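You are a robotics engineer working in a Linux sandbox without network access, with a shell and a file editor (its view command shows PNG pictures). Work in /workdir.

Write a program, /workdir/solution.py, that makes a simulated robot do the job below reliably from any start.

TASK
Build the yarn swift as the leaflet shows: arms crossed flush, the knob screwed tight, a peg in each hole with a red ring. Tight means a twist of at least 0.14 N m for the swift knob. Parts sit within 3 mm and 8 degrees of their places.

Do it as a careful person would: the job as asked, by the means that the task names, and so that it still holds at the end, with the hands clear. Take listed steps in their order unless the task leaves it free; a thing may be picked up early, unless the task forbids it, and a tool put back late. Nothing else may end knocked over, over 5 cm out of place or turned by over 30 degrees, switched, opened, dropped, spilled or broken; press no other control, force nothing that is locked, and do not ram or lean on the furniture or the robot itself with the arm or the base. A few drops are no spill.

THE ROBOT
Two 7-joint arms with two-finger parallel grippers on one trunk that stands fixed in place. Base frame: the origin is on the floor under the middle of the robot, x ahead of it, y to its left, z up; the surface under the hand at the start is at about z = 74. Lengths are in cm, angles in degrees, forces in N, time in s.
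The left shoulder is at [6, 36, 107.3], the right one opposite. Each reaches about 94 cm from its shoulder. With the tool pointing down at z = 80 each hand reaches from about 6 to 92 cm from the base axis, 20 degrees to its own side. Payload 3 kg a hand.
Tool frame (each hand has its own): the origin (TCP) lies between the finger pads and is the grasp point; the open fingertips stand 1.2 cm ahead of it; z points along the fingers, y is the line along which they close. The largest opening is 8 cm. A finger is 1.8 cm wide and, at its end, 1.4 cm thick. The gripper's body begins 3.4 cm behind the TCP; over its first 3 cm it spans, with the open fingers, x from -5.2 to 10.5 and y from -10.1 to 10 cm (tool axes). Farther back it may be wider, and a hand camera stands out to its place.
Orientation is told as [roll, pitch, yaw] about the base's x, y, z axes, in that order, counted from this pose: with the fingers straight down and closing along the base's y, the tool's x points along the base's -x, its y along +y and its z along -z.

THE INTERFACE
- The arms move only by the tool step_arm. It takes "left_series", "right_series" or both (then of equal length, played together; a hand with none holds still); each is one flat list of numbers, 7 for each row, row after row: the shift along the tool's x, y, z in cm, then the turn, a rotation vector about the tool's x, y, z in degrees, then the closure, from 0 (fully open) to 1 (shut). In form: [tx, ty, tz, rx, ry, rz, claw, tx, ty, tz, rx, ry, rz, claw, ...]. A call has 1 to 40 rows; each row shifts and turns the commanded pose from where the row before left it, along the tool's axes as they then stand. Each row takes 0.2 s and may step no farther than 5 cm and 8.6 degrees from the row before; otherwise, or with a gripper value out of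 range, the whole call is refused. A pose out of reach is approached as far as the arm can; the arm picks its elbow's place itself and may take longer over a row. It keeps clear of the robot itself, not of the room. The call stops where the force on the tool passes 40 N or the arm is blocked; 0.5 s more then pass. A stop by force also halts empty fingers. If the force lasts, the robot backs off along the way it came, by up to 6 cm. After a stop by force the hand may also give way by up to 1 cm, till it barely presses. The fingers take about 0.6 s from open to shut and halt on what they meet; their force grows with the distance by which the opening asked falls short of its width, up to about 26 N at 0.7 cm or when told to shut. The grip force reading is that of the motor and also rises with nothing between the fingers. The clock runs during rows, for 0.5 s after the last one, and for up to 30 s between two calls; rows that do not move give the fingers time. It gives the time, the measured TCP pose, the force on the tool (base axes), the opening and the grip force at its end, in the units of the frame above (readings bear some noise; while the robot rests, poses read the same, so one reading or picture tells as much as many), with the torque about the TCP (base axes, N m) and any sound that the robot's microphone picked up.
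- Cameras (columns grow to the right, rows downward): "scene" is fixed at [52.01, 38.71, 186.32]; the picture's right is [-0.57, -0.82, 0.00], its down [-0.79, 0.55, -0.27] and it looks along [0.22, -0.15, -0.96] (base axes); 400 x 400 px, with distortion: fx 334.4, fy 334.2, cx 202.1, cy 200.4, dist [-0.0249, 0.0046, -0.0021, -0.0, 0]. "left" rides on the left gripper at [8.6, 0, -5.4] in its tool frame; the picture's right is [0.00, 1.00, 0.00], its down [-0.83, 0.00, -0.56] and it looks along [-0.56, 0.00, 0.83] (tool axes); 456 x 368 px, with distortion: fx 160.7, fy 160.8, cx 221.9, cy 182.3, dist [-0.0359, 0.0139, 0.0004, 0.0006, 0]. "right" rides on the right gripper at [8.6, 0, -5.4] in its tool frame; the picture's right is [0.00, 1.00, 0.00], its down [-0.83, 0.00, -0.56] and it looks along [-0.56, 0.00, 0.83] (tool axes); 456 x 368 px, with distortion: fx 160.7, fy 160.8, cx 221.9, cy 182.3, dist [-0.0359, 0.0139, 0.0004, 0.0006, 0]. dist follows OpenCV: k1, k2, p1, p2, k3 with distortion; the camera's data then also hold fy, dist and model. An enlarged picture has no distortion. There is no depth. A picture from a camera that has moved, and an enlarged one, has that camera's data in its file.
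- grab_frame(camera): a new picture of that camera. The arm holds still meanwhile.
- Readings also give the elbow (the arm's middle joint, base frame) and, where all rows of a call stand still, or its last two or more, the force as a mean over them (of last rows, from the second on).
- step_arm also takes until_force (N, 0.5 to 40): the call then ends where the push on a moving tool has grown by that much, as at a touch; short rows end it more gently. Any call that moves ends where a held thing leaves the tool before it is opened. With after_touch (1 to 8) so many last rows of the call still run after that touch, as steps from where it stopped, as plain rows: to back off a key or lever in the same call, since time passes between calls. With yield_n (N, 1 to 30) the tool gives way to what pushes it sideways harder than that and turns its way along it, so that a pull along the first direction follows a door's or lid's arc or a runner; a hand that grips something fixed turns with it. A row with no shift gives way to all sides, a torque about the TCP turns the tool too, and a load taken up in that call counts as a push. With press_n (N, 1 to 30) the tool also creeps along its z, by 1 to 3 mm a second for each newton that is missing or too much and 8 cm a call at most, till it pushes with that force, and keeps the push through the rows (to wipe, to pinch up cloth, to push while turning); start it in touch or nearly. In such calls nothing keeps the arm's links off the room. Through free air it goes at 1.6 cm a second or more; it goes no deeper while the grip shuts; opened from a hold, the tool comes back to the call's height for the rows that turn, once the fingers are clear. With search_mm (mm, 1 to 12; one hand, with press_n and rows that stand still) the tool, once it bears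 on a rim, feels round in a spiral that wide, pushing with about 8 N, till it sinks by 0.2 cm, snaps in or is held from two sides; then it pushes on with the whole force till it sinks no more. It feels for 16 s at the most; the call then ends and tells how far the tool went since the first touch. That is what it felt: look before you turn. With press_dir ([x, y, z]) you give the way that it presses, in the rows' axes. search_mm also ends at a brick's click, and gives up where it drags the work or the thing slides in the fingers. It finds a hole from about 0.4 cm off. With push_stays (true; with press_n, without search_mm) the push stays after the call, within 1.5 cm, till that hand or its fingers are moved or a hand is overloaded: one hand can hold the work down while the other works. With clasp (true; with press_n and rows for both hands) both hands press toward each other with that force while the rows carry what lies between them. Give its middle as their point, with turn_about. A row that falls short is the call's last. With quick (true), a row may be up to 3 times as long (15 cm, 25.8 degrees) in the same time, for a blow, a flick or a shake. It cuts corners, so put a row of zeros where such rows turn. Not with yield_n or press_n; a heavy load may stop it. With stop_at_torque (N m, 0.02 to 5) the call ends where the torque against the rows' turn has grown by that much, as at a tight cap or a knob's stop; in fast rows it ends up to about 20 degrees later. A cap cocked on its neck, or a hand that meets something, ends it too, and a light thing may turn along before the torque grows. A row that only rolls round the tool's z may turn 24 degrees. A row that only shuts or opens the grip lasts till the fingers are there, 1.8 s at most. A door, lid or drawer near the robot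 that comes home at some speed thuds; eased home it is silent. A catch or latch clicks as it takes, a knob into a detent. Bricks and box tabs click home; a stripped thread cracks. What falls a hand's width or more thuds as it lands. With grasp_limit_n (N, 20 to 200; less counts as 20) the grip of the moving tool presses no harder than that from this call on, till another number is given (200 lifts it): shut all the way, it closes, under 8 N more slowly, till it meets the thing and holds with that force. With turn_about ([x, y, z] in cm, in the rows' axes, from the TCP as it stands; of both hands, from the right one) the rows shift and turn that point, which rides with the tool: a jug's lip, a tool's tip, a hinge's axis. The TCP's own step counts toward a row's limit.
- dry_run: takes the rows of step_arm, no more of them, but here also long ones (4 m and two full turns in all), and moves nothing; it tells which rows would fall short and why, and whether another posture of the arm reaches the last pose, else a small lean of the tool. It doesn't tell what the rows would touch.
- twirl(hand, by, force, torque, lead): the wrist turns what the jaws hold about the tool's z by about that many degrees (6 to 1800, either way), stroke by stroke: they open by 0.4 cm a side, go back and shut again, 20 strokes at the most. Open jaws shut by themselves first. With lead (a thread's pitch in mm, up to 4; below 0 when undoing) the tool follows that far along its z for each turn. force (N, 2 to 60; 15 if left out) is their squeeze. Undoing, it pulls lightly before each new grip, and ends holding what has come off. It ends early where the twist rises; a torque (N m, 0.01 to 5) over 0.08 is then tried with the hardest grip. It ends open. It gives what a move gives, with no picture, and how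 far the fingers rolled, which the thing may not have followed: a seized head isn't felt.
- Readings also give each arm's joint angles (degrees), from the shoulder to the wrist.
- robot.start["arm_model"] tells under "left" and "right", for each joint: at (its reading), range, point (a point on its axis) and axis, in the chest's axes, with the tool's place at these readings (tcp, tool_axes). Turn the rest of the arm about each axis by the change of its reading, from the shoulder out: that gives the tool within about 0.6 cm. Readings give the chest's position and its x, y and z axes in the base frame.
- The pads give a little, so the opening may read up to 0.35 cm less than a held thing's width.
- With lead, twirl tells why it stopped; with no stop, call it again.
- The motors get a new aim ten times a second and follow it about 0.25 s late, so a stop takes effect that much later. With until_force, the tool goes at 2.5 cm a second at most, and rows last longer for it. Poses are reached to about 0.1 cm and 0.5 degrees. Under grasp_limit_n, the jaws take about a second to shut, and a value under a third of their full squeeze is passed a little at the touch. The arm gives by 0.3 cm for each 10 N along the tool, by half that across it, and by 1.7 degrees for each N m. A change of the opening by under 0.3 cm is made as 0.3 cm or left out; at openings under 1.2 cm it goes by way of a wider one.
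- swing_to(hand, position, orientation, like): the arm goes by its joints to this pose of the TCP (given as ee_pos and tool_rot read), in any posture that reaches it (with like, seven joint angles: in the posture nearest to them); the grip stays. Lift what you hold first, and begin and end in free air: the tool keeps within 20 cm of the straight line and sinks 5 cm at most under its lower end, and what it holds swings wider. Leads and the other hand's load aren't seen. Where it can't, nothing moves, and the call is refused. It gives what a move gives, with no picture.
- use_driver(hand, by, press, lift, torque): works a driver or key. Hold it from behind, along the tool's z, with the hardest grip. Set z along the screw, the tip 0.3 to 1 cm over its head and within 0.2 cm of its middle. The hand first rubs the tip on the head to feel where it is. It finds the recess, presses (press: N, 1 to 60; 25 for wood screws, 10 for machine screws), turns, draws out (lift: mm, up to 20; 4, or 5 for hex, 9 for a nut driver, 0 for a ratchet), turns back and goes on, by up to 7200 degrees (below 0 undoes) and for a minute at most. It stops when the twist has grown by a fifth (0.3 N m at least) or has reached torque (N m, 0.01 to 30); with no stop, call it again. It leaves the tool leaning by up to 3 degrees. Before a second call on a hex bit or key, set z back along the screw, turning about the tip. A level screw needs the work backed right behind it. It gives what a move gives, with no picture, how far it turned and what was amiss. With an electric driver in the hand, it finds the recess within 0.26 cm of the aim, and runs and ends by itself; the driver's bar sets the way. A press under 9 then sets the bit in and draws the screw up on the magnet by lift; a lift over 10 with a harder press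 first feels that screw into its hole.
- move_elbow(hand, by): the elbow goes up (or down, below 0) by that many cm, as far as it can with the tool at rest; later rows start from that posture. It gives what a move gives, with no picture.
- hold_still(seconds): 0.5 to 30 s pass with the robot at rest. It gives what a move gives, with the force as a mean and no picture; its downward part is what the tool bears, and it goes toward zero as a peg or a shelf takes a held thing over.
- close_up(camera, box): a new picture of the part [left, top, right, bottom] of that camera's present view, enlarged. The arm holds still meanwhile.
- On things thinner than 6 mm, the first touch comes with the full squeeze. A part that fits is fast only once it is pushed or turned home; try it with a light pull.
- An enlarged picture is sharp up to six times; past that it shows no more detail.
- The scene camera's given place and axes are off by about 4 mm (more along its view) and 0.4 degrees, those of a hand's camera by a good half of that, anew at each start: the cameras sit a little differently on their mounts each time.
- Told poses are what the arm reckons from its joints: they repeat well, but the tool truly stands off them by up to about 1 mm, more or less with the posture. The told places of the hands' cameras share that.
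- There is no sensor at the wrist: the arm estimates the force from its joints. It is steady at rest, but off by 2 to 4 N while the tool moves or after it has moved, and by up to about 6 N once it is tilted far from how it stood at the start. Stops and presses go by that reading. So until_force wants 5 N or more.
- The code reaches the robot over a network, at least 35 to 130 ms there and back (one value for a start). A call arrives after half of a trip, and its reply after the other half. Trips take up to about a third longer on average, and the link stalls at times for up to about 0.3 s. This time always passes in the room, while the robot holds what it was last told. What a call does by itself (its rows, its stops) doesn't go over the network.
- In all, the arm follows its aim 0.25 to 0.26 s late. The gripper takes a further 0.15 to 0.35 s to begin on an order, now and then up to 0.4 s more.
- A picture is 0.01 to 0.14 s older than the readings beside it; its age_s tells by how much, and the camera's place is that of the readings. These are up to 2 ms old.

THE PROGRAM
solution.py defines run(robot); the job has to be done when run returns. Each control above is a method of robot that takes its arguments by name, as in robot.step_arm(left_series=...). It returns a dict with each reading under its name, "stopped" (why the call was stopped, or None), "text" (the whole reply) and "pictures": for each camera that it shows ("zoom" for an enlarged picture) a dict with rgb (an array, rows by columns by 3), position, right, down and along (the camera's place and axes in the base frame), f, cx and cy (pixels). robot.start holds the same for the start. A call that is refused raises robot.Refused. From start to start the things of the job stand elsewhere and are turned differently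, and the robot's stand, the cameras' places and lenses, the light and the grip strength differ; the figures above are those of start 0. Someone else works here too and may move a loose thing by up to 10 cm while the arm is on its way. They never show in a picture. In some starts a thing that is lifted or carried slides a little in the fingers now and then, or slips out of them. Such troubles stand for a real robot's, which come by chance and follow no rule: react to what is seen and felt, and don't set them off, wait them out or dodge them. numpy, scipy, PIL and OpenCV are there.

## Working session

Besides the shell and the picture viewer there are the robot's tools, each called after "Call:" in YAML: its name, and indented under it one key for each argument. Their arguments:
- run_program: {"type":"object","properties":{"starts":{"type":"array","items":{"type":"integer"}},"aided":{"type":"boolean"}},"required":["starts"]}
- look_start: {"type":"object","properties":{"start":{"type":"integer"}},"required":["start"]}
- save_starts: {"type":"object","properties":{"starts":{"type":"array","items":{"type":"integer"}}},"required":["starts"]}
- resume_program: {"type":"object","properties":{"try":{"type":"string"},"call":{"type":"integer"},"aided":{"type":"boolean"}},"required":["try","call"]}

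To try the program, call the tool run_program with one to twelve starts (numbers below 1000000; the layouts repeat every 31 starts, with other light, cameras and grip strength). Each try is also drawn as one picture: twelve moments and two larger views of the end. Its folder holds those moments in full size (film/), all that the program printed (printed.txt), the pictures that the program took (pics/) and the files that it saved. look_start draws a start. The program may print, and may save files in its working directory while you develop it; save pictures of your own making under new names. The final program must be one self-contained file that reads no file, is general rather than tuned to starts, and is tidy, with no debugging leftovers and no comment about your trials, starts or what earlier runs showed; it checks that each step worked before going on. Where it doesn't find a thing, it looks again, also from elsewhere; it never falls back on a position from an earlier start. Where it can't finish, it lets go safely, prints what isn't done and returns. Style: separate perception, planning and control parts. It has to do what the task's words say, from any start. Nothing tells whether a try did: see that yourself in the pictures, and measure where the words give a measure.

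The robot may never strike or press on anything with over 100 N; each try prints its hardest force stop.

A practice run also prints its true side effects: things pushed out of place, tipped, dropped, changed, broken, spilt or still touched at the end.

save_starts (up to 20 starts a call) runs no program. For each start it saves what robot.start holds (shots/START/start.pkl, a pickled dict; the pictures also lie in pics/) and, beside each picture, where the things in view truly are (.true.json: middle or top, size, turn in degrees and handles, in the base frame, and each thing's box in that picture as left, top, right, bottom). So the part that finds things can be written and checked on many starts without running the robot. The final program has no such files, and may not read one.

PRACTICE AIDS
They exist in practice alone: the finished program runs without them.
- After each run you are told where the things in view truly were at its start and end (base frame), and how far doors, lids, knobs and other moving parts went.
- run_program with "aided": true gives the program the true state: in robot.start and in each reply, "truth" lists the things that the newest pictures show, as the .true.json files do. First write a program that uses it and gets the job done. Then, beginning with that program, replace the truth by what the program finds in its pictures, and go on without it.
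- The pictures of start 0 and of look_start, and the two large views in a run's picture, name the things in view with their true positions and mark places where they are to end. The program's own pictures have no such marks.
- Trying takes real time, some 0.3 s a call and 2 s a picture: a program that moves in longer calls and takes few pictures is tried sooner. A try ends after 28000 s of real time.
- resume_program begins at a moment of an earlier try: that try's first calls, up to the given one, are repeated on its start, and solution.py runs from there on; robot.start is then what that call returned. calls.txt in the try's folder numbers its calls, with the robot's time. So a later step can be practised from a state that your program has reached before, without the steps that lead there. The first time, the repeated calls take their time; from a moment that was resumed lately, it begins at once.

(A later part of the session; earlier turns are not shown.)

```bash
cd /workdir && cat src/40_job.py; cat dev.py t11.py t12.py m.py
```

```text
# =============================================================================
# Control: the job, step by step
# =============================================================================

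PARKING = {"left": tool_pose((45, 48, 105), 0), "right": tool_pose((45, -48, 105), 0)}
SURVEY_STOPS = (("left", 54), ("right", -2), ("right", -28), ("left", 26))
SURVEY_ROUNDS = ((62, 103, 0, 8), (56, 98, 35, 20), (66, 101, -35, 0))  # x, z, yaw, tilt
PITCH, STROKE, TIGHT = 0.15, 284, 0.2
PATIENCE = 6


class Job:
    """Builds the swift; after any setback it looks round again and takes up the step that is due."""

    def __init__(self, robot):
        self.robot = robot
        self.hands = {name: Hand(robot, name) for name in HANDS}
        self.world = World()
        self.planner = Planner(self.world)
        self.observer = Observer(self.world)
        self.errand = None
        self.tight = False

    def run(self):
        for _ in range(PATIENCE):
            try:
                self.look_around()
                while self.advance():
                    pass
                break
            except (Setback, self.robot.Refused) as setback:
                print("setback:", setback)
        self.finish()

    def advance(self):
        """Does the next step; False once nothing is left to do."""
        world = self.world
        due = [name for name in SEAT if name not in world.mounted or name != "knob" and not world.seated(name)]
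        if self.errand:
            hand, deliver = self.errand
            if hand.load:
                deliver(hand)
            self.errand = None
        elif "lower arm" not in world.mounted and self.make_room():
            pass
        elif due:
            self.fetch(due[0], lambda hands: self.planner.pick_for_seat(due[0], hands), self.thread_on)
        elif not self.tight:
            self.screw_down()
        elif world.empty_holes():
            self.next_peg()
        else:
            self.inspect()
            return bool(world.empty_holes())
        return True

    def finish(self):
        for hand in self.hands.values():
            try:
                self.park(hand)
            except (Setback, self.robot.Refused) as setback:
                print("setback:", setback)
        undone = [f"the {name} isn't mounted" for name in SEAT if name not in self.world.mounted]
        undone += ["the knob isn't tight"] * (not self.tight)
        undone += [f"{name} isn't in a red hole" for name in PEGS if name not in self.world.mounted]
        print("Not done: " + "; ".join(undone) if undone else "The swift is built.")

    # ---- getting about ----

    def travel(self, hand, goal):
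        load = hand.load and (hand.load, hand.held)
        route = self.planner.route(hand.name, hand.pose, goal, hand.width, load)
        if route is None:
            raise Setback(f"the {hand.name} hand has no clear way")
        for pose in route:
            if not hand.is_at(pose, 0.3, 1):
                hand.glide(pose)

    def park(self, hand):
        if not hand.is_at(PARKING[hand.name], 2, 10):
            self.travel(hand, PARKING[hand.name])

    def ready(self, name):
        """The hand of this name, with the other one out of its way and its camera calibrated."""
        hand = self.hands[name]
        for other in self.hands.values():
            if other is not hand:
                self.park(other)
        if not hand.calibrated:
            self.calibrate(hand)
        return hand

    # ---- looking ----

    def look(self, hand):
        wide = hand.look()
        self.observer.watch(wide)
        return wide

    def look_around(self):
        """Surveys the table, again from elsewhere while anything is missing."""
        hands = self.hands.values()
        for hand in hands:
            if hand.closure == 1 and not hand.load:
                hand.open(min(hand.width + 1.5, 8))
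        for x, z, yaw, tilt in SURVEY_ROUNDS:
            views = []
            for hand in hands:
                if self.world.poses:
                    self.park(hand)
            for name, y in SURVEY_STOPS:
                self.travel(self.hands[name], tool_pose((x, y, z), yaw, tilt))
                views.append(self.observer.past_load(self.hands[name]))
            survey = self.observer.start_survey(views, hands)
            if "lower arm" in self.world.mounted and "foot" in self.world.poses:
                self.inspect()
            missing = self.observer.take_stock(survey, hands)
            if not missing:
                return
        print("not found:", ", ".join(missing))

    def calibrate(self, hand):
        """Shows the hand's camera the foot or the rack from several sides."""
        poses = self.world.poses
        name = min((name for name in ("foot", "rack") if name in poses),
                   key=lambda name: gap(poses[name][:3, 3], SHOULDERS[hand.name]))
        sightings = []
        for turned, height in ((0, 25), (110, 19), (55, 25), (0, 19), (-55, 25), (-110, 19)):
            position = within_reach(hand.name, poses[name][:3, 3] + height * UP, 70)
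            self.travel(hand, tool_pose(position, wrist_yaw(hand.name, position, turned)))
            wide = self.look(hand)
            sightings.append([wide, hand.look_closer(wide, placed_balls(name, poses[name])[:, :3])])
        self.observer.calibrate(hand, name, sightings)

    def inspect(self, name=None):
        """Looks at the swift from above, to see how the cross stands and where it has pegs."""
        axis = self.world.axis
        hand = self.ready(name or (self.errand[0].name if self.errand else nearest_hand(axis)))
        toward = bearing(hand.name, axis)
        self.travel(hand, tool_pose(within_reach(hand.name, axis - 5 * heading(toward) + 28 * UP, 72), toward))
        wide = self.observer.past_load(hand)
        self.observer.read_cross(hand, wide)
        if self.tight:
            self.observer.read_pegs(hand, wide)

    # ---- taking and leaving ----

    def reach_for(self, name, choose):
        """Brings open fingers round a part; `choose` plans the grasp for the hands that it is given."""
        def planned(hands):
            grasp = choose(hands) if name in self.world.poses else None
            if grasp is None:
                raise Setback(f"no hand can take the {name}")
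            return grasp, shifted(grasp.pose @ grasp.grip, LOOK_HEIGHT * UP)

        hand = self.ready(planned(HANDS)[0].hand)
        grasp, above = planned([hand.name])
        for _ in range(3):
            hand.open(grasp.opening)
            self.travel(hand, above)
            wide = self.look(hand)
            self.observer.locate(hand, wide, name, (1.2, 1.2, 0.15, 0, 0, 3 * (name in ARMS)))
            if name in ARMS:
                self.observer.read_rings(wide, name)
            grasp, above = planned([hand.name])
            if hand.is_at(above, 2, 20):
                break
        hand.open(grasp.opening)
        self.travel(hand, above)
        hand.settle(above)
        goal, before = grasp.pose @ grasp.grip, self.world.poses[name][:3, 3]
        if hand.probe(goal, step=0.5) and hand.pose[2, 3] > goal[2, 3] + 0.25:
            self.world.forget(name)
            raise Setback(f"the fingers met something on the way to the {name}")
        pose = self.observer.locate(hand, hand.look(), name, (0.4, 0.4, 0.15, 0, 0, 1.5 * (name in ARMS)))
        hand.settle(shifted(goal, (pose[:3, 3] - before) * [1, 1, 0]))
        return hand, grasp

    def clasp(self, hand, name):
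        hand.close()
        if abs(hand.width - hold_of(name).width + 0.05) > 0.35:
            self.world.forget(name)
            raise Setback(f"the fingers didn't close on the {name}")

    def fetch(self, name, choose, deliver):
        """Picks a part up, and notes what is to be done with it."""
        hand, grasp = self.reach_for(name, choose)
        self.clasp(hand, name)
        offset = carry(inverse(hand.pose), self.world.poses[name][:3, 3]) * [1, 0, 1]
        hand.load, hand.held = name, frame(offset, grasp.grip[:3, :3].T)
        self.world.take(name)
        self.errand = hand, deliver
        hand.follow(glide_path(hand.name, hand.pose, shifted(hand.pose, 2.5 * UP), 0.7, 3))

    def release(self, hand):
        """Lets go of the load, and looks at it from above."""
        hand.open(hold_of(hand.load).openings[-1])
        hand.rise(LOOK_HEIGHT)
        return hand.look()

    def set_down(self, hand, position):
        name = hand.load
        _, pose = self.planner.place(name, hand.name, hand.grip, position)
        if pose is None:
            raise Setback(f"the {name} can't be set down there")
        self.travel(hand, shifted(pose, 3 * UP) @ hand.grip)
        self.observer.measure_load(hand, self.look(hand))
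        hand.settle(shifted(pose, 1.0 * UP) @ hand.grip)
        if hand.probe(pose @ hand.grip, step=0.3) and hand.load_pose[2, 3] > pose[2, 3] + 0.4:
            raise Setback(f"something lies under the {name}")
        self.world.move(name, pose)
        self.observer.locate(hand, self.release(hand), name, (0.6, 0.6, 0.15, 0, 0, 0))

    def relocate(self, name, position):
        def choose(hands):
            return self.planner.pick(name, lambda hand, grip: self.planner.place(name, hand, grip, position)[0], hands)

        self.fetch(name, choose, lambda hand: self.set_down(hand, position))

    def make_room(self):
        """Moves one thing that isn't well placed for building; False if all are."""
        world, planner = self.world, self.planner
        site = planner.site() if not world.mounted else world.axis
        if site is None:
            raise Setback("there is no room to build")
        small = [name for name in ("ring", "knob") if name in world.poses and name not in world.mounted]
        if gap(site, world.axis) > 1:
            small = [name for name in small if gap(world.poses[name][:3, 3], site) < 11.5]
            if not small:
                self.relocate("foot", site)
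                return True
        else:
            small = [name for name in small if not planner.mountable(name, site)]
        for name in small:
            spot = next(planner.spots(name, site), None)
            if spot is None:
                raise Setback(f"there is no room for the {name}")
            self.relocate(name, spot)
            return True
        return False

    # ---- the spindle ----

    def thread_on(self, hand):
        """Lowers the held part over the spindle into its seat."""
        name, world = hand.load, self.world
        _, seat = self.planner.seat(name, hand.name, hand.grip)
        if seat is None:
            raise Setback(f"the {name} can't be brought to the spindle")
        yaw, tip = yaw_of(seat), (SPINDLE_TOP - SEAT[name]) * UP
        for _ in range(4):
            aside = 5 * heading(yaw + 90) * (name in ARMS)
            if (aside @ heading(bearing(hand.name, world.axis))) > 0:
                aside = -aside
            self.travel(hand, shifted(level(world.axis + SEAT[name] * UP, yaw), tip + 2.5 * UP + aside) @ hand.grip)
            wide = self.look(hand)
            self.observer.measure_load(hand, wide)
            self.observer.locate(hand, wide, "foot", (0.8, 0.8, 0.2, 0, 0, 0))
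            if name == "upper arm":
                lower = self.observer.locate(hand, wide, "lower arm", (0.2, 0.2, 0.2, 1, 1, 4))
                yaw += wrapped(yaw_of(lower) + 90 - yaw, 180)
            seat = level(world.axis + SEAT[name] * UP, yaw)
            hand.glide(shifted(seat, tip + 1.2 * UP) @ hand.grip)
            hand.settle(shifted(seat, tip + 0.3 * UP) @ hand.grip, hand.held[:3, 3])
            if self.start_thread(hand, seat) if name == "knob" else self.lower_onto(hand, seat):
                return
            hand.glide(shifted(seat, tip + 1.5 * UP) @ hand.grip)
        raise Setback(f"the {name} doesn't go on the spindle")

    def lower_onto(self, hand, seat):
        """Slides the held part down the spindle and leaves it; False if it doesn't get there."""
        name, world = hand.load, self.world
        if hand.probe(shifted(seat, (SPINDLE_TOP - SEAT[name] - 0.6) * UP) @ hand.grip, step=0.15):
            return False
        goal = shifted(seat, 0.05 * UP) @ hand.grip
        for _ in range(4):
            if not hand.probe(goal, step=0.25) or hand.pose[2, 3] < goal[2, 3] + 0.25:
                break
            hand.wiggle(0.12)
        else:
            return False
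        world.poses[name] = seat
        pose = self.observer.locate(hand, self.release(hand), name, (0.3, 0.3, 0.6, 2, 2, 3 * (name in ARMS)))
        world.mount(name, pose)
        return True

    def start_thread(self, hand, seat):
        """Sets the knob on the spindle and gives it its first turn; False if it isn't on it."""
        top = self.world.axis[2] + SPINDLE_TOP
        hand.probe(shifted(seat, (top - 0.3 - seat[2, 3]) * UP) @ hand.grip, force=5, step=0.1)
        tool, centre = hand.pose, hand.load_pose[:3, 3]
        angles = np.arange(8, wrist_turn(hand.name, tool) + WRIST_SPAN - 8, 8)
        hand.follow([orbit(tool, centre, -angle) for angle in angles], press_n=4)
        self.world.mount("knob", level(hand.load_pose[:3, 3]))
        hand.open(hold_of("knob").openings[0])
        return True

    def screw_down(self):
        """Runs the knob down the thread stroke by stroke, and tightens it."""
        world = self.world
        name = min(HANDS, key=lambda name: gap(self.hands[name].pose[:3, 3], world.axis)
                   + 100 * (gap(world.axis, SHOULDERS[name]) > 79))
        hand, site, push = self.ready(name), world.axis, 8
        for _ in range(16):
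            idle = self.regrip_knob(hand)
            height = world.poses["knob"][2, 3] - world.axis[2] - SEAT["knob"]
            if gap(hand.pose[:3, 3], site) > 0.4:
                hand.glide(shifted(hand.pose, (site - hand.pose[:3, 3]) * [1, 1, 0]))
            print("stroke", height, idle)
            if height > 0.14:
                hand.roll(STROKE, PITCH * STROKE / 360)
            elif self.tighten(hand, idle, push):
                self.tight = True
                return
            else:
                push = min(push + 0.5, 10)
        raise Setback("the knob doesn't get tight")

    def regrip_knob(self, hand):
        """Takes the knob with the wrist wound back; returns what the wrist's torque reads with no load."""
        world, grip = self.world, shifted(grip_on("knob"), 0.15 * UP)
        yaw = wrist_yaw(hand.name, world.axis, STROKE / 2)
        hand.open(hold_of("knob").openings[0])
        if gap(hand.pose[:3, 3], world.axis) > 1 or hand.pose[2, 3] > world.poses["knob"][2, 3] + 3:
            self.travel(hand, level(world.poses["knob"][:3, 3] + LOOK_HEIGHT * UP, yaw - 120) @ grip)
            knob = self.observer.locate(hand, hand.look(), "knob", (1, 1, 0.6, 0, 0, 0))
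            hand.settle(level(knob[:3, 3] + 3 * UP, yaw - 120) @ grip)
            hand.probe(level(knob[:3, 3], yaw - 120) @ grip)
        back, readings = wrist_turn(hand.name, hand.pose) - STROKE / 2, []
        for _ in range(4):
            hand.roll(back / 4)
            readings.append(hand.twist)
        knob = self.observer.locate(hand, hand.look(), "knob", (0.5, 0.5, 0.4, 0, 0, 0))
        world.move("foot", level((*knob[:2, 3], world.axis[2])))
        world.poses["knob"] = knob
        hand.settle(level(knob[:3, 3], yaw) @ grip)
        self.clasp(hand, "knob")
        return np.mean(readings)

    def tighten(self, hand, idle, push):
        """Turns the knob slowly, pushing so that the foot grips the table; True if it took the twist.

        The twist is read as a mean over the last steps, and it counts only if the swift turned along.
        """
        before, twists = yaw_of(self.world.poses["upper arm"]), []
        hand.send([np.zeros(6)] * 4, press_n=push, push_stays=True)
        while len(twists) < STROKE // 20 and (len(twists) < 4 or np.mean(twists[-4:]) < TIGHT):
            hand.roll(20, rate=5, press_n=push, push_stays=True)
            twists.append(hand.twist - idle)
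        print("twists", np.array(twists), hand.read("ee_pos"))
        hand.glide(shifted(hand.pose, 0.2 * UP))
        hand.open(hold_of("knob").openings[0])
        if np.mean(twists[-4:]) < TIGHT:
            return False
        hand.rise(LOOK_HEIGHT)
        self.inspect(hand.name)
        return abs(wrapped(yaw_of(self.world.poses["upper arm"]) - before, 180)) > 12

    # ---- the pegs ----

    def next_peg(self):
        planner = self.planner
        grasps = {name: planner.pick_for_hole(name) for name in PEGS
                  if name in self.world.poses and name not in self.world.mounted}
        names = [name for name in grasps if grasps[name]]
        if not names:
            raise Setback("no peg can be brought to a hole")
        name = min(names, key=lambda name: grasps[name].cost)
        self.fetch(name, lambda hands: planner.pick_for_hole(name, hands), self.plant)

    def plant(self, hand):
        """Stands the held peg in a hole with a red ring."""
        name, world = hand.load, self.world
        _, hole, seat = self.planner.best_hole(name, hand.name, hand.grip)
        if seat is None:
            raise Setback("no empty hole is in reach")
        focus = [np.add(box(1.7, 1.7, 0.5, ARM_HEIGHT), (hole.offset, 0, 0))]
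        for _ in range(4):
            self.travel(hand, shifted(seat, (TENON + 3) * UP) @ hand.grip)
            wide = self.look(hand)
            self.observer.measure_load(hand, wide)
            self.observer.locate(hand, wide, hole.arm, (0.5, 0.5, 0.2, 1, 1, 3), focus)
            seat = frame(world.hole(hole.arm, hole.offset).position, seat[:3, :3])
            hand.settle(shifted(seat, (TENON + 0.3) * UP) @ hand.grip, hand.held[:3, 3])
            hand.probe(shifted(seat, 0.7 * UP) @ hand.grip, step=0.15)
            if self.observer.depth_in_hole(hand, hole, focus) > 0.5:
                hand.probe(shifted(seat, 0.05 * UP) @ hand.grip, step=0.2)
                world.poses[name] = seat
                pose = self.observer.locate(hand, self.release(hand), name, (0.5, 0.5, 0.8, 3, 3, 0),
                                            [box(0.9, 0.9, TENON, PEG_LENGTH)])
                if pose[2, 3] > seat[2, 3] + 0.25:
                    raise Setback("the peg isn't down in its hole")
                world.mount(name, pose)
                return
            hand.rise(2)
        raise Setback("the peg doesn't go into its hole")


def run(robot):
    Job(robot).run()
import glob,pickle,os,sys
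def load_src(upto=None):
    g={}
    for f in sorted(glob.glob('/workdir/src/[0-9]*.py')):
        if upto and os.path.basename(f)>upto: break
        exec(compile(open(f).read(),f,'exec'),g)
    return g
globals().update({k:v for k,v in load_src().items() if not k.startswith('__')})
np.set_printoptions(precision=3,suppress=True,linewidth=170)
def told_camera(p):
    R=np.stack([p['right'],p['down'],p['along']],1); u,_,v=np.linalg.svd(R); return frame(p['position'],u@v)
_R=np.array([[0,1,0],[-0.8268,0,-0.5624],[-0.5624,0,0.8268]]).T; _u,_,_v=np.linalg.svd(_R)
NOM={'left':frame((8.56,0,-5.357),_u@_v),'right':frame((8.575,0,-5.448),_u@_v)}
def loadview(f,hand,corr=np.zeros(6),screens=True,held=None):
    p=pickle.load(open(f if f.endswith('.pkl') else f+'.pkl','rb'))
    tool=told_camera(p)@inverse(NOM[hand]); w=p['state'][hand+'_width']
    sc=[]
    if screens and 'hand_screens' in globals(): sc=[(tool,hand_screens(w))]
    v=View(p,tool@NOM[hand]@nudge(np.array(corr,float)),tool,sc); v.name=f; v.state=p['state']; v.hand=hand
    return v
def draw(view,edges=None,shape=None,pose=None,scale=2,txt=''):
    im=cv2.resize(view.rgb[:,:,::-1].astype(np.uint8),None,fx=scale,fy=scale,interpolation=cv2.INTER_CUBIC)
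    def dot(q,c): cv2.circle(im,(int(round((q[0]+0.5)*scale-0.5)),int(round((q[1]+0.5)*scale-0.5))),1,c,-1)
    if shape is not None:
        P,_=shape.outline(carry(inverse(pose),view.eye))
        for q in view.project(carry(pose,P)): dot(q,(255,255,0))
    if edges is not None:
        hit=((np.abs(edges.offsets)<1.5)&(edges.weights>0.4)).any(-1)
        for q,h in zip(edges.pixels,hit): dot(q,(0,255,0) if h else (255,0,255))
    cv2.putText(im,txt or getattr(view,'name','')[-34:],(3,14),0,0.5,(0,255,255),1)
    return im
def sheet(ims,cols,out,w=None):
    if w: ims=[cv2.resize(i,(w,int(i.shape[0]*w/i.shape[1])),interpolation=cv2.INTER_AREA) for i in ims]
    h=max(i.shape[0] for i in ims); W=max(i.shape[1] for i in ims)
    ims=[cv2.copyMakeBorder(i,0,h-i.shape[0],0,W-i.shape[1],0) for i in ims]
    while len(ims)%cols: ims.append(np.zeros_like(ims[0]))
    cv2.imwrite(out,np.vstack([np.hstack(ims[r:r+cols]) for r in range(0,len(ims),cols)]))
from t6 import *
import time,types
def world_of(d):
    W=World(); O=Observer(W); m=O.take_stock(O.start_survey(survey_views(d),[]),[]); return W,m
if __name__=='__main__':
  if not os.path.exists('/tmp/worlds.pkl'):
    out=[]
    for d in sets():
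        W,m=world_of(d); print(d,m); out.append(W.__dict__)
    pickle.dump(out,open('/tmp/worlds.pkl','wb'))
  for k,dd in enumerate(pickle.load(open('/tmp/worlds.pkl','rb'))):
    if len(sys.argv)>1 and str(k) not in sys.argv[1:]: continue
    W=World(); W.__dict__.update(dd); W.red={a:12.0 for a in ARMS}; P=Planner(W); t=time.time(); o=[]
    def desc(n,g):
        if g is None: o.append(n+' NONE!!!'); return
        tl=np.degrees(np.arctan2(g.grip[0,2],-g.grip[2,2])); T=g.pose@g.grip
        o.append('%s:%s t%.0f c%.1f'%(n[:5],g.hand[0],tl,g.cost))
    site=P.site()
    if site is None: print(k,'NO SITE'); continue
    o.append('site %s from %s c%.1f R%.0f L%.0f'%(site[:2].round(),W.axis[:2].round(),P.site_cost(site),gap(site,SHOULDERS['right']),gap(site,SHOULDERS['left'])))
    ax=W.axis; fp=W.poses['foot']
    for n in ('ring','knob'):
        W.move('foot',level(site))
        g=P.pick_for_seat(n,extra=[P.sweep_spheres(site)] if n=='knob' else ())
        W.move('foot',fp)
        if g is None or gap(W.poses[n][:3,3],site)<11.5 and gap(site,ax)>1:
            sp=next(P.spots(n,site),None)
            if sp is None: o.append('NO SPOT!!!'); continue
            desc('stage '+n,P.pick(n,lambda h,gr:P.place(n,h,gr,sp)[0])); o[-1]='STAGE %s %s '%(n,sp[:2])+o[-1]; W.move(n,level(sp))
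    if gap(site,ax)>1:
        desc('foot',P.pick('foot',lambda h,gr:P.place('foot',h,gr,site)[0])); W.move('foot',level(site))
    for n in SEAT:
        g=P.pick_for_seat(n); desc(n,g)
        if g is None: break
        c,pose=P.seat(n,g.hand,g.grip)
        r=P.route(g.hand,shifted(g.pose@g.grip,2.5*UP),shifted(pose,(SPINDLE_TOP-SEAT[n]+2.5)*UP)@g.grip,3,(n,inverse(g.grip)))
        o[-1]+=' h%.0f/%d'%(max(p[2,3] for p in r),len(r)) if r else ' NOROUTE!!!'
        W.forget(n); W.mount(n,pose)
    else:
      for n in PEGS:
        g=P.pick_for_hole(n); desc('p',g)
        if g is None: continue
        c,hole,pose=P.best_hole(n,g.hand,g.grip); W.forget(n); W.mount(n,pose)
    print(k,' | '.join(o),'%.1fs'%(time.time()-t),flush=True)
from t6 import *
def plan_image(W,S=7,txt='',tools=()):
    im=np.full((60*S,120*S,3),60,np.uint8)
    def px(p): return (int((72-p[1])*S),int((105-p[0])*S))
    for i,j in np.argwhere(W.inset>0)[::1]:
        x,y=GRID[i,j]; cv2.circle(im,px((x,y)),3,(60,90,60),-1)
    for b in W.backdrop: cv2.circle(im,px(b),int(b[3]*S),(200,200,200),1)
    for n,p in W.poses.items():
        c={'foot':(40,70,120),'ring':(0,220,255),'knob':(0,0,255),'lower arm':(140,200,230),'upper arm':(40,120,230),'rack':(120,160,180),'peg':(255,255,255)}[kind_of(n)]
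        for b in placed_balls(n,p): cv2.circle(im,px(b),int(b[3]*S),c,-1)
    for h in HANDS: cv2.circle(im,px(SHOULDERS[h]),80*S,(255,128,0),1)
    cv2.putText(im,txt,(3,20),0,.7,(0,255,255),2)
    return im
if __name__=='__main__':
    ims=[]
    for k in map(int,sys.argv[1:]):
        W=World(); W.__dict__.update(pickle.load(open('/tmp/worlds.pkl','rb'))[k]); ims.append(plan_image(W,txt=str(k)))
        print(k,{n:p[:2,3].round(1).tolist() for n,p in W.poses.items() if n not in PEGS[1:3]})
    sheet(ims,2,'/tmp/m1.png',800)
import sys,cv2,numpy as np,glob
# usage: m.py cols width files...
cols,w=int(sys.argv[1]),int(sys.argv[2])
ims=[cv2.imread(f) for p in sys.argv[3:] for f in sorted(glob.glob(p))]
ims=[cv2.resize(i,(w,int(i.shape[0]*w/i.shape[1])),interpolation=cv2.INTER_AREA) for i in ims]
h=max(i.shape[0] for i in ims); ims=[cv2.copyMakeBorder(i,0,h-i.shape[0],0,0,0) for i in ims]
while len(ims)%cols: ims.append(np.zeros_like(ims[0]))
cv2.imwrite('/tmp/m1.png',np.vstack([np.hstack(ims[r:r+cols]) for r in range(0,len(ims),cols)]))
```

View /workdir/start0/pics/000_scene.png

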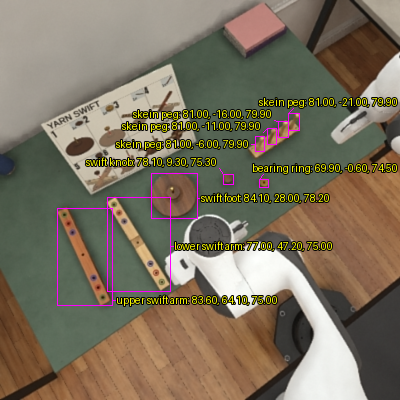

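```bash
cd /workdir && cat > solution.py <<'EOF'
import numpy as np
def run(robot):
    def truth():
        r=robot.grab_frame(camera="right"); t=r["truth"]; o={}
        for it in t:
            n=it.get("name","")
            if any(k in n for k in("knob","foot","upper")): o[n.split()[-1] if "upper" not in n else "arm"]=it["yaw"]
        return o
    print(truth())
    for push in (0,4,8,12):
        opt=dict(press_n=push,push_stays=True) if push else {}
        if push: robot.step_arm(right_series=[0,0,0,0,0,0,1]*4,**opt)
        for k in range(3):
            r=robot.step_arm(right_series=[0,0,0,0,0,5,1]*4,**opt)
            print(push,r["right_tool_rot"][2],r["right_wrist_torque"][2],r["right_contact_force"][2],r["right_gripper_force"],truth())
EOF
ls runs | tail -20; sed -n 630,645p runs/021_start133/calls.txt | cut -c1-200
```

```text
016_start3
017_start3
018_start2
019_start2
020_start2
021_start124
021_start127
021_start129
021_start131
021_start132
021_start133
021_start134
021_start136
021_start137
021_start138
021_start141
021_start142
022_start142
023_start142
024_start133
630 743.2 s hold_still
631 743.4 s grab_frame
632 743.5 s close_up
633 744.3 s step_arm
634 745.2 s step_arm
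635 746.0 s step_arm
636 746.8 s step_arm
637 747.6 s step_arm
638 749.3 s step_arm
639 752.9 s step_arm
640 754.2 s step_arm
641 755.5 s step_arm
642 759.5 s step_arm
643 762.0 s step_arm
644 763.1 s hold_still
645 763.2 s grab_frame
```

Call:
resume_program:
  try: "021_start133"
  call: 638
  aided: true

```text
start 133: the program ran to its end; ended at 772 s after 28 calls; force stops 0; side effects: swift knob is still touched; picture: runs/025_start133/film.png
truly, at the start (base frame, cm): swift foot middle [65.3, 14.2, 78.2], turned -162.0 degrees; bearing ring middle [82.5, 10.5, 74.5], turned 133.0 degrees; lower swift arm middle [72.0, 31.3, 75.0], turned -11.0 degrees; upper swift arm middle [76.7, 54.0, 75.0], turned 23.0 degrees; skein peg middle [76.0, -11.0, 79.9], turned -90.0 degrees; skein peg middle [76.0, -16.0, 79.9], turned -90.0 degrees; skein peg middle [76.0, -21.0, 79.9], turned -90.0 degrees; skein peg middle [76.0, -26.0, 79.9], turned -90.0 degrees; swift knob middle [65.6, -5.4, 75.3], turned -122.0 degrees
truly, at the end (base frame, cm): swift foot middle [65.6, 14.4, 78.2], turned -107.0 degrees; lower swift arm middle [65.6, 14.4, 80.0], turned -19.0 degrees; upper swift arm middle [65.6, 14.4, 80.0], turned 70.0 degrees; skein peg middle [76.0, -11.0, 79.9], turned -90.0 degrees; skein peg middle [76.0, -16.0, 79.9], turned -90.0 degrees; skein peg middle [76.0, -21.0, 79.9], turned -90.0 degrees; skein peg middle [76.0, -26.0, 79.9], turned -90.0 degrees; swift knob middle [65.6, 14.4, 82.5], turned 90.0 degrees
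{'foot': 63.0, 'arm': -121.0, 'knob': -100.0}
0 -152.4 0.4 0.2 30.9 {'foot': 44.0, 'arm': -140.0, 'knob': -120.0}
0 -172.3 0.36 0.1 30.8 {'foot': 24.0, 'arm': -160.0, 'knob': -139.0}
0 167.6 0.12 0.0 31.2 {'foot': 4.0, 'arm': -180.0, 'knob': -159.0}
4 147.7 0.33 6.1 31.0 {'foot': -13.0, 'arm': 164.0, 'knob': -176.0}
4 127.9 0.49 3.2 31.5 {'foot': -32.0, 'arm': 144.0, 'knob': 165.0}
4 107.7 0.43 4.0 31.4 {'foot': -50.0, 'arm': 126.0, 'knob': 147.0}
8 88.0 0.4 7.8 31.3 {'foot': -51.0, 'arm': 125.0, 'knob': 146.0}
8 67.7 0.62 9.2 31.0 {'foot': -52.0, 'arm': 125.0, 'knob': 145.0}
8 47.9 0.46 7.4 31.2 {'foot': -70.0, 'arm': 106.0, 'knob': 127.0}
12 28.1 0.34 11.4 31.0 {'foot': -88.0, 'arm': 89.0, 'knob': 109.0}
12 8.2 0.55 10.7 31.4 {'foot': -107.0, 'arm': 70.0, 'knob': 90.0}
12 -12.1 0.24 12.8 30.9 {'foot': -107.0, 'arm': 70.0, 'knob': 90.0}
```

```bash
cd /workdir && cat > solution.py <<'EOF'
import numpy as np
np.set_printoptions(precision=2,suppress=True,linewidth=200)
def run(robot):
    def truth():
        r=robot.grab_frame(camera="right"); t=r["truth"]; o={}
        for it in t:
            n=it.get("name","")
            if any(k in n for k in("knob","foot")): o[n.split()[-1]]=it["yaw"]
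        return o
    def stroke(c,push,n=34,step=8):
        opt=dict(press_n=push,push_stays=True) if push else {}
        if push: robot.step_arm(right_series=[0,0,0,0,0,0,c]*4,**opt)
        t0=truth(); T=[];F=[]
        for k in range(n):
            r=robot.step_arm(right_series=[0,0,0,0,0,step/2,c]*2,**opt)
            T.append(r["right_wrist_torque"][2]);F.append(r["right_contact_force"][2])
        t1=truth()
        print("c",c,"push",push,"twist %.3f sd %.3f"%(np.mean(T),np.std(T)),"F %.1f"%np.mean(F),"foot turned",(t0["foot"]-t1["foot"])%360,"rel",t1["foot"]-t1["knob"],r["right_ee_pos"],r["right_gripper_force"])
        print("   ",np.array(T))
        if push: robot.step_arm(right_series=[0,0,-0.15,0,0,0,c])
        robot.step_arm(right_series=[0,0,0,0,0,0,0.3])
        robot.step_arm(right_series=[0,0,0,0,0,-step*n/16,0.3]*16)
        z=robot.hold_still(seconds=0.5)["right_ee_pos"][2]
        robot.step_arm(right_series=[0,0,z-z0,0,0,0,0.3])
    r=robot.hold_still(seconds=0.5); z0=r["right_ee_pos"][2]; print(r["text"][:900])
    stroke(1,0); stroke(0.3,0)
    for push in (3,6):
        robot.step_arm(right_series=[0,0,0,0,0,0,1]); stroke(1,push)
    stroke(0.3,0)
EOF
grep -h "twists\|stroke" runs/021_start13[3468]/printed.txt | cut -c1-170 | tail -50
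```

```text
stroke 0.11584746207191454 0.1625
twists [ 0.04  0.1   0.13  0.25  0.13 -0.01 -0.15 -0.01 -0.18  0.14 -0.15  0.14 -0.01 -0.09] [65.43, 14.32, 83.12]
stroke 0.0677367418914967 0.17
twists [-0.02  0.16 -0.02  0.14 -0.02 -0.14 -0.12  0.12  0.   -0.09  0.17  0.14  0.22  0.28] [65.51, 14.49, 82.81]
stroke 0.04874970827620739 0.0375
twists [0.09 0.57 0.23 0.26] [65.7, 14.36, 82.8]
stroke 0.06582094803156036 0.13
twists [0.25 0.1  0.19 0.38] [65.64, 14.51, 82.82]
stroke 0.11963168184289241 0.1625
twists [ 0.29 -0.04  0.42  0.25] [65.47, 14.25, 82.85]
stroke 0.11140641996061884 0.11499999999999998
twists [0.17 0.17 0.26 0.42] [65.5, 14.33, 82.82]
stroke 0.08840113601698629 0.0825
twists [0.13 0.24 0.39 0.24] [65.45, 14.5, 82.86]
stroke 0.16828570053394554 0.10500000000000001
stroke 0.16366438756230917 0.14250000000000002
stroke 0.1658377354395979 0.1225
stroke 0.1577643436401699 0.1375
stroke 0.6846079501187914 -0.065
stroke 0.5899850217032734 -0.08
stroke 0.5049667743869319 -0.1175
stroke 0.40735323164035986 -0.13749999999999998
stroke 0.2999521262931095 -0.0425
stroke 0.19526319686332538 -0.0325
stroke 0.09140701726197431 -0.0975
twists [ 0.03  0.1  -0.03  0.05  0.01  0.06  0.07  0.04  0.12  0.23  0.46] [63.94, 0.89, 83.2]
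stroke 0.6663189236558393 -0.007500000000000003
stroke 0.5885924148596926 -0.030000000000000006
stroke 0.49824857507241216 -0.0475
stroke 0.40603102371565836 -0.0475
stroke 0.294513050313145 -0.015
stroke 0.18211577934887924 -0.004999999999999999
stroke 0.10191908837994657 0.03
twists [ 0.14  0.04  0.04  0.04  0.08  0.    0.13  0.07 -0.01 -0.06  0.08  0.07 -0.05  0.14] [66.84, -2.31, 83.26]
stroke 0.008590553427398895 -0.0125
twists [0.12 0.01 0.12 0.   0.05 0.23 0.43 0.29] [66.92, -2.19, 83.09]
stroke 0.06847129425651399 0.057499999999999996
twists [0.08 0.32 0.29 0.22] [66.86, -2.31, 82.74]
stroke 0.09844769405026721 0.0325
twists [0.37 0.27 0.49 0.4 ] [66.9, -2.18, 83.14]
stroke 0.6515770952338071 -0.03
stroke 0.5520601904073485 0.05
stroke 0.4573133512757179 0.02
stroke 0.38576958463149236 0.030000000000000002
stroke 0.2727263282071588 0.0975
stroke 0.16204275290637593 0.06999999999999999
stroke 0.057182918582245 0.02
twists [0.1  0.07 0.16 0.04 0.08 0.08 0.12 0.06 0.09 0.17 0.06 0.14 0.12 0.38] [66.41, -0.06, 83.33]
stroke -0.00896342822299534 0.0875
twists [0.54 0.39 0.25 0.25] [66.14, -0.25, 83.2]
```

Call:
resume_program:
  try: "021_start133"
  call: 638
  aided: true

```text
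start 133: the program ran to its end; ended at 966 s after 207 calls; force stops 0; side effects: none; picture: runs/026_start133/film.png
truly, at the start (base frame, cm): swift foot middle [65.3, 14.2, 78.2], turned -162.0 degrees; bearing ring middle [82.5, 10.5, 74.5], turned 133.0 degrees; lower swift arm middle [72.0, 31.3, 75.0], turned -11.0 degrees; upper swift arm middle [76.7, 54.0, 75.0], turned 23.0 degrees; skein peg middle [76.0, -11.0, 79.9], turned -90.0 degrees; skein peg middle [76.0, -16.0, 79.9], turned -90.0 degrees; skein peg middle [76.0, -21.0, 79.9], turned -90.0 degrees; skein peg middle [76.0, -26.0, 79.9], turned -90.0 degrees; swift knob middle [65.6, -5.4, 75.3], turned -122.0 degrees
truly, at the end (base frame, cm): swift foot middle [65.6, 14.3, 78.2], turned 45.0 degrees; lower swift arm middle [65.5, 14.3, 80.0], turned 144.0 degrees; upper swift arm middle [65.5, 14.3, 80.0], turned -127.0 degrees; skein peg middle [76.0, -11.0, 79.9], turned -90.0 degrees; skein peg middle [76.0, -16.0, 79.9], turned -90.0 degrees; skein peg middle [76.0, -21.0, 79.9], turned -90.0 degrees; skein peg middle [76.0, -26.0, 79.9], turned -90.0 degrees; swift knob middle [65.6, 14.3, 82.5], turned -118.0 degrees
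time_s: 750.4
left_ee_pos: [45.01, 47.97, 105.11]
left_tool_rot: [0.3, 0.1, 0.0]
left_contact_force: [-1.1, -2.2, 0.0]
left_mean force: [-1.08, -2.28, -0.03]
left_wrist_torque: [0.21, -0.17, -0.31]
left_width: 4.4
left_gripper_force: 0.1
left_joint angles: [19.4, -27.9, -34.4, 145.1, -18.2, 59.8, -2.4]
left_elbow: [-0.7, 43.29, 138.41]
right_ee_pos: [65.51, 14.32, 83.34]
right_tool_rot: [0.0, 0.2, -132.4]
right_contact_force: [2.1, -0.7, 0.0]
right_mean force: [2.15, -0.72, -0.06]
right_wrist_torque: [0.05, 0.22, 0.21]
right_width: 3.3
right_gripper_force: 30.9
right_joint angles: [22.0, 65.7, 33.2, 57.6, -33.4, 64.8, -174.9]
right_elbow: [33.61, -20.01, 114.0]
chest position: [-0.0, -0.02, 107.32]
chest axes: [[1.0, 0.0, 0.0], [0.0, 1.0, 0.0], [0.0, 0.0, 1.0]]
c 1 push 0 twist 0.257 sd 0.135 F 0.3 foot turned 266.0 rel 163.0 [65.4, 14.35, 83.37] 30.7
    [0.14 0.22 0.4  0.34 0.3  0.26 0.24 0.31 0.1  0.36 0.41 0.28 0.56 0.58 0.22 0.25 0.14 0.05 0.07 0.15 0.12 0.14 0.08 0.24 0.37 0.27 0.18 0.19 0.1  0.25 0.35 0.52 0.18 0.37]
c 0.3 push 0 twist 0.096 sd 0.079 F 0.2 foot turned 0.0 rel 163.0 [65.41, 14.36, 83.37] 0.0
    [ 0.27  0.1  -0.01  0.07  0.28  0.25  0.06  0.1   0.18  0.17  0.13  0.11  0.06  0.09  0.12  0.15 -0.01  0.18  0.16 -0.04  0.16  0.09  0.08  0.04  0.05  0.07  0.   -0.01  0.04  0.01  0.1   0.03  0.03
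  0.16]
c 1 push 3 twist 0.308 sd 0.088 F 3.1 foot turned 229.0 rel -196.0 [65.46, 14.3, 83.37] 30.2
    [0.35 0.2  0.35 0.28 0.43 0.23 0.32 0.26 0.41 0.25 0.37 0.22 0.3  0.41 0.24 0.24 0.18 0.38 0.17 0.34 0.42 0.25 0.17 0.35 0.39 0.53 0.4  0.37 0.25 0.29 0.3  0.35 0.15 0.32]
c 1 push 6 twist 0.390 sd 0.110 F 5.8 foot turned 242.0 rel 163.0 [65.49, 14.4, 83.25] 31.0
    [0.39 0.24 0.35 0.34 0.4  0.53 0.36 0.39 0.62 0.35 0.53 0.5  0.3  0.46 0.47 0.3  0.59 0.55 0.33 0.25 0.2  0.23 0.44 0.52 0.41 0.53 0.38 0.29 0.33 0.26 0.35 0.39 0.24 0.44]
c 0.3 push 0 twist 0.099 sd 0.087 F -0.3 foot turned 0.0 rel 163.0 [65.42, 14.33, 83.37] 0.0
    [ 0.2   0.05 -0.07  0.01  0.    0.05  0.16  0.12  0.05  0.13  0.16  0.12  0.02  0.14  0.17  0.12  0.1   0.33  0.22  0.18  0.28  0.07  0.16  0.15  0.16  0.01  0.03  0.07  0.08  0.06 -0.05  0.04  0.03
  0.03]
```

```bash
cd /workdir && for s in 124 127 129 131 132 133 134 136 137 138 141 142; do echo "== $s"; grep -B3 -A1 "setback:.*slipped\|made out" runs/021_start$s/printed.txt | cut -c1-190 | head -24; done
```

```text
== 124
== 127
== 129
setback: the lower arm doesn't go on the spindle
[ 265  284.2] look_around
[ 266  286.0]    STOP stopped in row 5 (left hand): the held thing left the tool; the commanded pose is now the  [58.82, 14.48, 89.71] [0.0, -3.1, 0.3]
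setback: the lower arm slipped out of the fingers
[ 266  286.0] look_around
== 131
[ 491  547.2] look_around
[ 499  563.6]    STOP stopped in row 10 (right hand): the held thing left the tool; the commanded pose is now th [62.06, -25.76, 102.98] [1.1, -0.3, 0.4]
[ 499  563.6]    SOUND heard: thud
setback: the peg 2 slipped out of the fingers
[ 499  563.6] look_around
== 132
[ 278  318.0]    -> close width 3.34
[ 279  319.8] thread_on right:knob
[ 281  324.3]    STOP stopped in row 13 (right hand): the held thing left the tool; the commanded pose is now th [62.78, -15.84, 84.22] [1.6, -1.3, 0.9]
setback: the knob slipped out of the fingers
[ 281  324.3] look_around
== 133
[ 681  804.4] thread_on left:upper arm
[ 687  809.1]    f066 l held upper arm sup 0.56 n558 [62.36 10.65 84.42] y-44.2 l1.7 d [-0.01  0.07 -0.13] [0.11 1.58 0.58] FAIL
[ 688  809.1]    f067 l held upper arm sup 0.53 n611 [62.36 10.65 84.42] y-44.2 l1.7 d [-0.01  0.07 -0.13] [0.06 1.57 0.6 ] FAIL
setback: the upper arm can't be made out in the fingers
[ 688  809.1] look_around
== 134
== 136
== 137
== 138
[ 151  171.2]    -> close width 3.39
[ 152  172.9] thread_on left:lower arm
[ 153  174.2]    STOP stopped in row 4 (left hand): the held thing left the tool; the commanded pose is now the  [79.19, 21.72, 81.98] [-0.4, -0.8, -0.1]
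setback: the lower arm slipped out of the fingers
[ 153  174.2] look_around
--
[ 223  255.3]    -> close width 3.39
[ 224  257.1] thread_on left:upper arm
[ 225  258.3]    STOP stopped in row 4 (left hand): the held thing left the tool; the commanded pose is now the  [88.95, 36.23, 81.51] [-0.4, -1.5, 0.5]
setback: the upper arm slipped out of the fingers
[ 225  258.3] look_around
== 141
== 142
```

```bash
cd /workdir && ls /tmp/worlds.pkl && cp /tmp/worlds.pkl worlds.pkl; python3 t12.py 4 22 15 29 11 8 && python3 t11.py 4 22 15 29 11 8 10 14 | cut -c1-330
```

```text
/tmp/worlds.pkl
4 {'foot': [74.0, 10.8], 'lower arm': [75.1, 34.2], 'upper arm': [83.6, 48.2], 'rack': [76.0, -13.4], 'peg 1': [76.0, -20.9], 'peg 4': [75.9, -5.9], 'ring': [83.9, -5.4], 'knob': [64.6, -24.6]}
22 {'foot': [65.4, 1.1], 'lower arm': [74.5, 24.7], 'upper arm': [81.5, 52.9], 'rack': [75.8, -18.7], 'peg 1': [75.8, -26.2], 'peg 4': [75.8, -11.2], 'ring': [90.2, -11.2], 'knob': [79.5, -1.5]}
15 {'foot': [81.7, 24.0], 'lower arm': [74.3, 45.7], 'upper arm': [84.2, 65.0], 'rack': [76.0, -8.0], 'peg 1': [76.0, -15.5], 'peg 4': [76.0, -0.5], 'ring': [61.2, 8.4], 'knob': [82.3, -1.0]}
29 {'foot': [78.9, 23.3], 'lower arm': [75.7, 39.5], 'upper arm': [80.1, 57.9], 'rack': [75.8, -8.7], 'peg 1': [75.8, -16.2], 'peg 4': [75.8, -1.2], 'ring': [77.5, 7.9], 'knob': [85.7, -4.3]}
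11 {'foot': [66.9, 18.0], 'lower arm': [86.4, 22.0], 'upper arm': [83.9, 60.5], 'rack': [76.0, -18.8], 'peg 1': [76.0, -26.3], 'peg 4': [76.1, -11.3], 'ring': [67.6, -6.6], 'knob': [70.0, -30.3]}
8 {'foot': [74.5, 7.4], 'lower arm': [83.2, 30.8], 'upper arm': [70.5, 47.0], 'rack': [75.8, -28.7], 'peg 1': [75.8, -36.2], 'peg 4': [75.7, -21.2], 'ring': [69.6, -14.8], 'knob': [88.2, -20.3]}
4 site [62. 11.] from [74. 11.] c0.6 R73 L61 | STAGE ring [ 66. -15.] stage ring NONE!!! | foot:l t0 c1.8 | ring:r t0 c1.6 h86/3 | lower:l t0 c1.8 h86/4 | upper:l t0 c5.0 h86/3 | knob:r t0 c1.5 h87/4 | p:r t0 c2.6 | p:r t0 c2.8 | p:r t0 c2.9 | p:l t12 c4.4 1.0s
8 site [64.  1.] from [74.  7.] c0.0 R69 L68 | STAGE knob [ 66.  -22.5] stage:r t20 c6.5 | foot:l t0 c1.9 | ring:r t0 c1.9 h86/4 | lower:l t0 c2.0 h86/3 | upper:l t0 c4.4 h86/3 | knob:r t0 c1.8 h87/4 | p:r t0 c2.8 | p:r t0 c2.9 | p:r t0 c3.0 | p:r t4 c3.3 0.7s
10 site [64.  1.] from [79. 10.] c0.0 R69 L68 | STAGE knob [ 81. -45.] stage:r t8 c3.3 | foot:l t0 c1.9 | ring:r t-32 c10.6 h86/4 | lower:l t8 c3.1 h86/3 | upper:l t0 c4.7 h86/3 | knob:r t0 c1.9 h87/4 | p:r t0 c2.8 | p:r t0 c2.9 | p:r t0 c3.0 | p:r t4 c3.3 0.8s
11 site [61.  5.] from [67. 18.] c0.0 R69 L63 | foot:l t0 c1.6 | ring:l t0 c1.9 h86/3 | lower arm NONE!!! 0.3s
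14 site [66.  0.] from [72.  6.] c0.1 R70 L70 | foot:l t0 c1.8 | ring:r t16 c6.6 h86/3 | lower:l t0 c1.9 h86/3 | upper:l t16 c7.7 h86/3 | knob:r t0 c1.7 h87/5 | p:r t0 c2.9 | p:r t0 c3.0 | p:r t0 c3.2 | p:r t8 c3.7 0.8s
15 site [59. 20.] from [82. 24.] c2.2 R77 L55 | STAGE knob [66. -5.] stage knob NONE!!! | foot:l t0 c1.9 | ring:l t0 c1.8 h86/3 | lower:l t0 c1.9 h86/3 | upper:l t8 c5.1 h86/3 | knob:r t0 c1.7 h87/4 | p:r t0 c2.7 | p:r t0 c2.8 | p:r t8 c4.1 | p:l t4 c3.2 0.9s
22 site [61.  4.] from [65.  1.] c1.8 R68 L64 | STAGE ring [ 81. -35.] stage ring NONE!!! | STAGE knob [ 63.5 -20. ] stage:r t12 c3.7 | foot:l t0 c1.7 | ring:r t0 c2.0 h86/4 | lower:l t0 c2.2 h86/3 | upper:l t0 c4.9 h86/3 | knob:r t0 c1.7 h87/4 | p:r t0 c2.7 | p:r t0 c2.8 | p:r t0 c3.0 | p:r t0 c3.7 1.0s
29 site [62. 15.] from [79. 23.] c1.1 R76 L60 | STAGE knob [ 66. -10.] stage knob NONE!!! | foot:l t0 c1.8 | ring:l t0 c2.3 h86/3 | lower:l t0 c1.8 h86/3 | upper:l t0 c5.2 h86/3 | knob:r t0 c1.6 h87/4 | p:r t0 c2.7 | p:r t0 c2.8 | p:r t4 c3.6 | p:l t4 c3.4 0.8s
```

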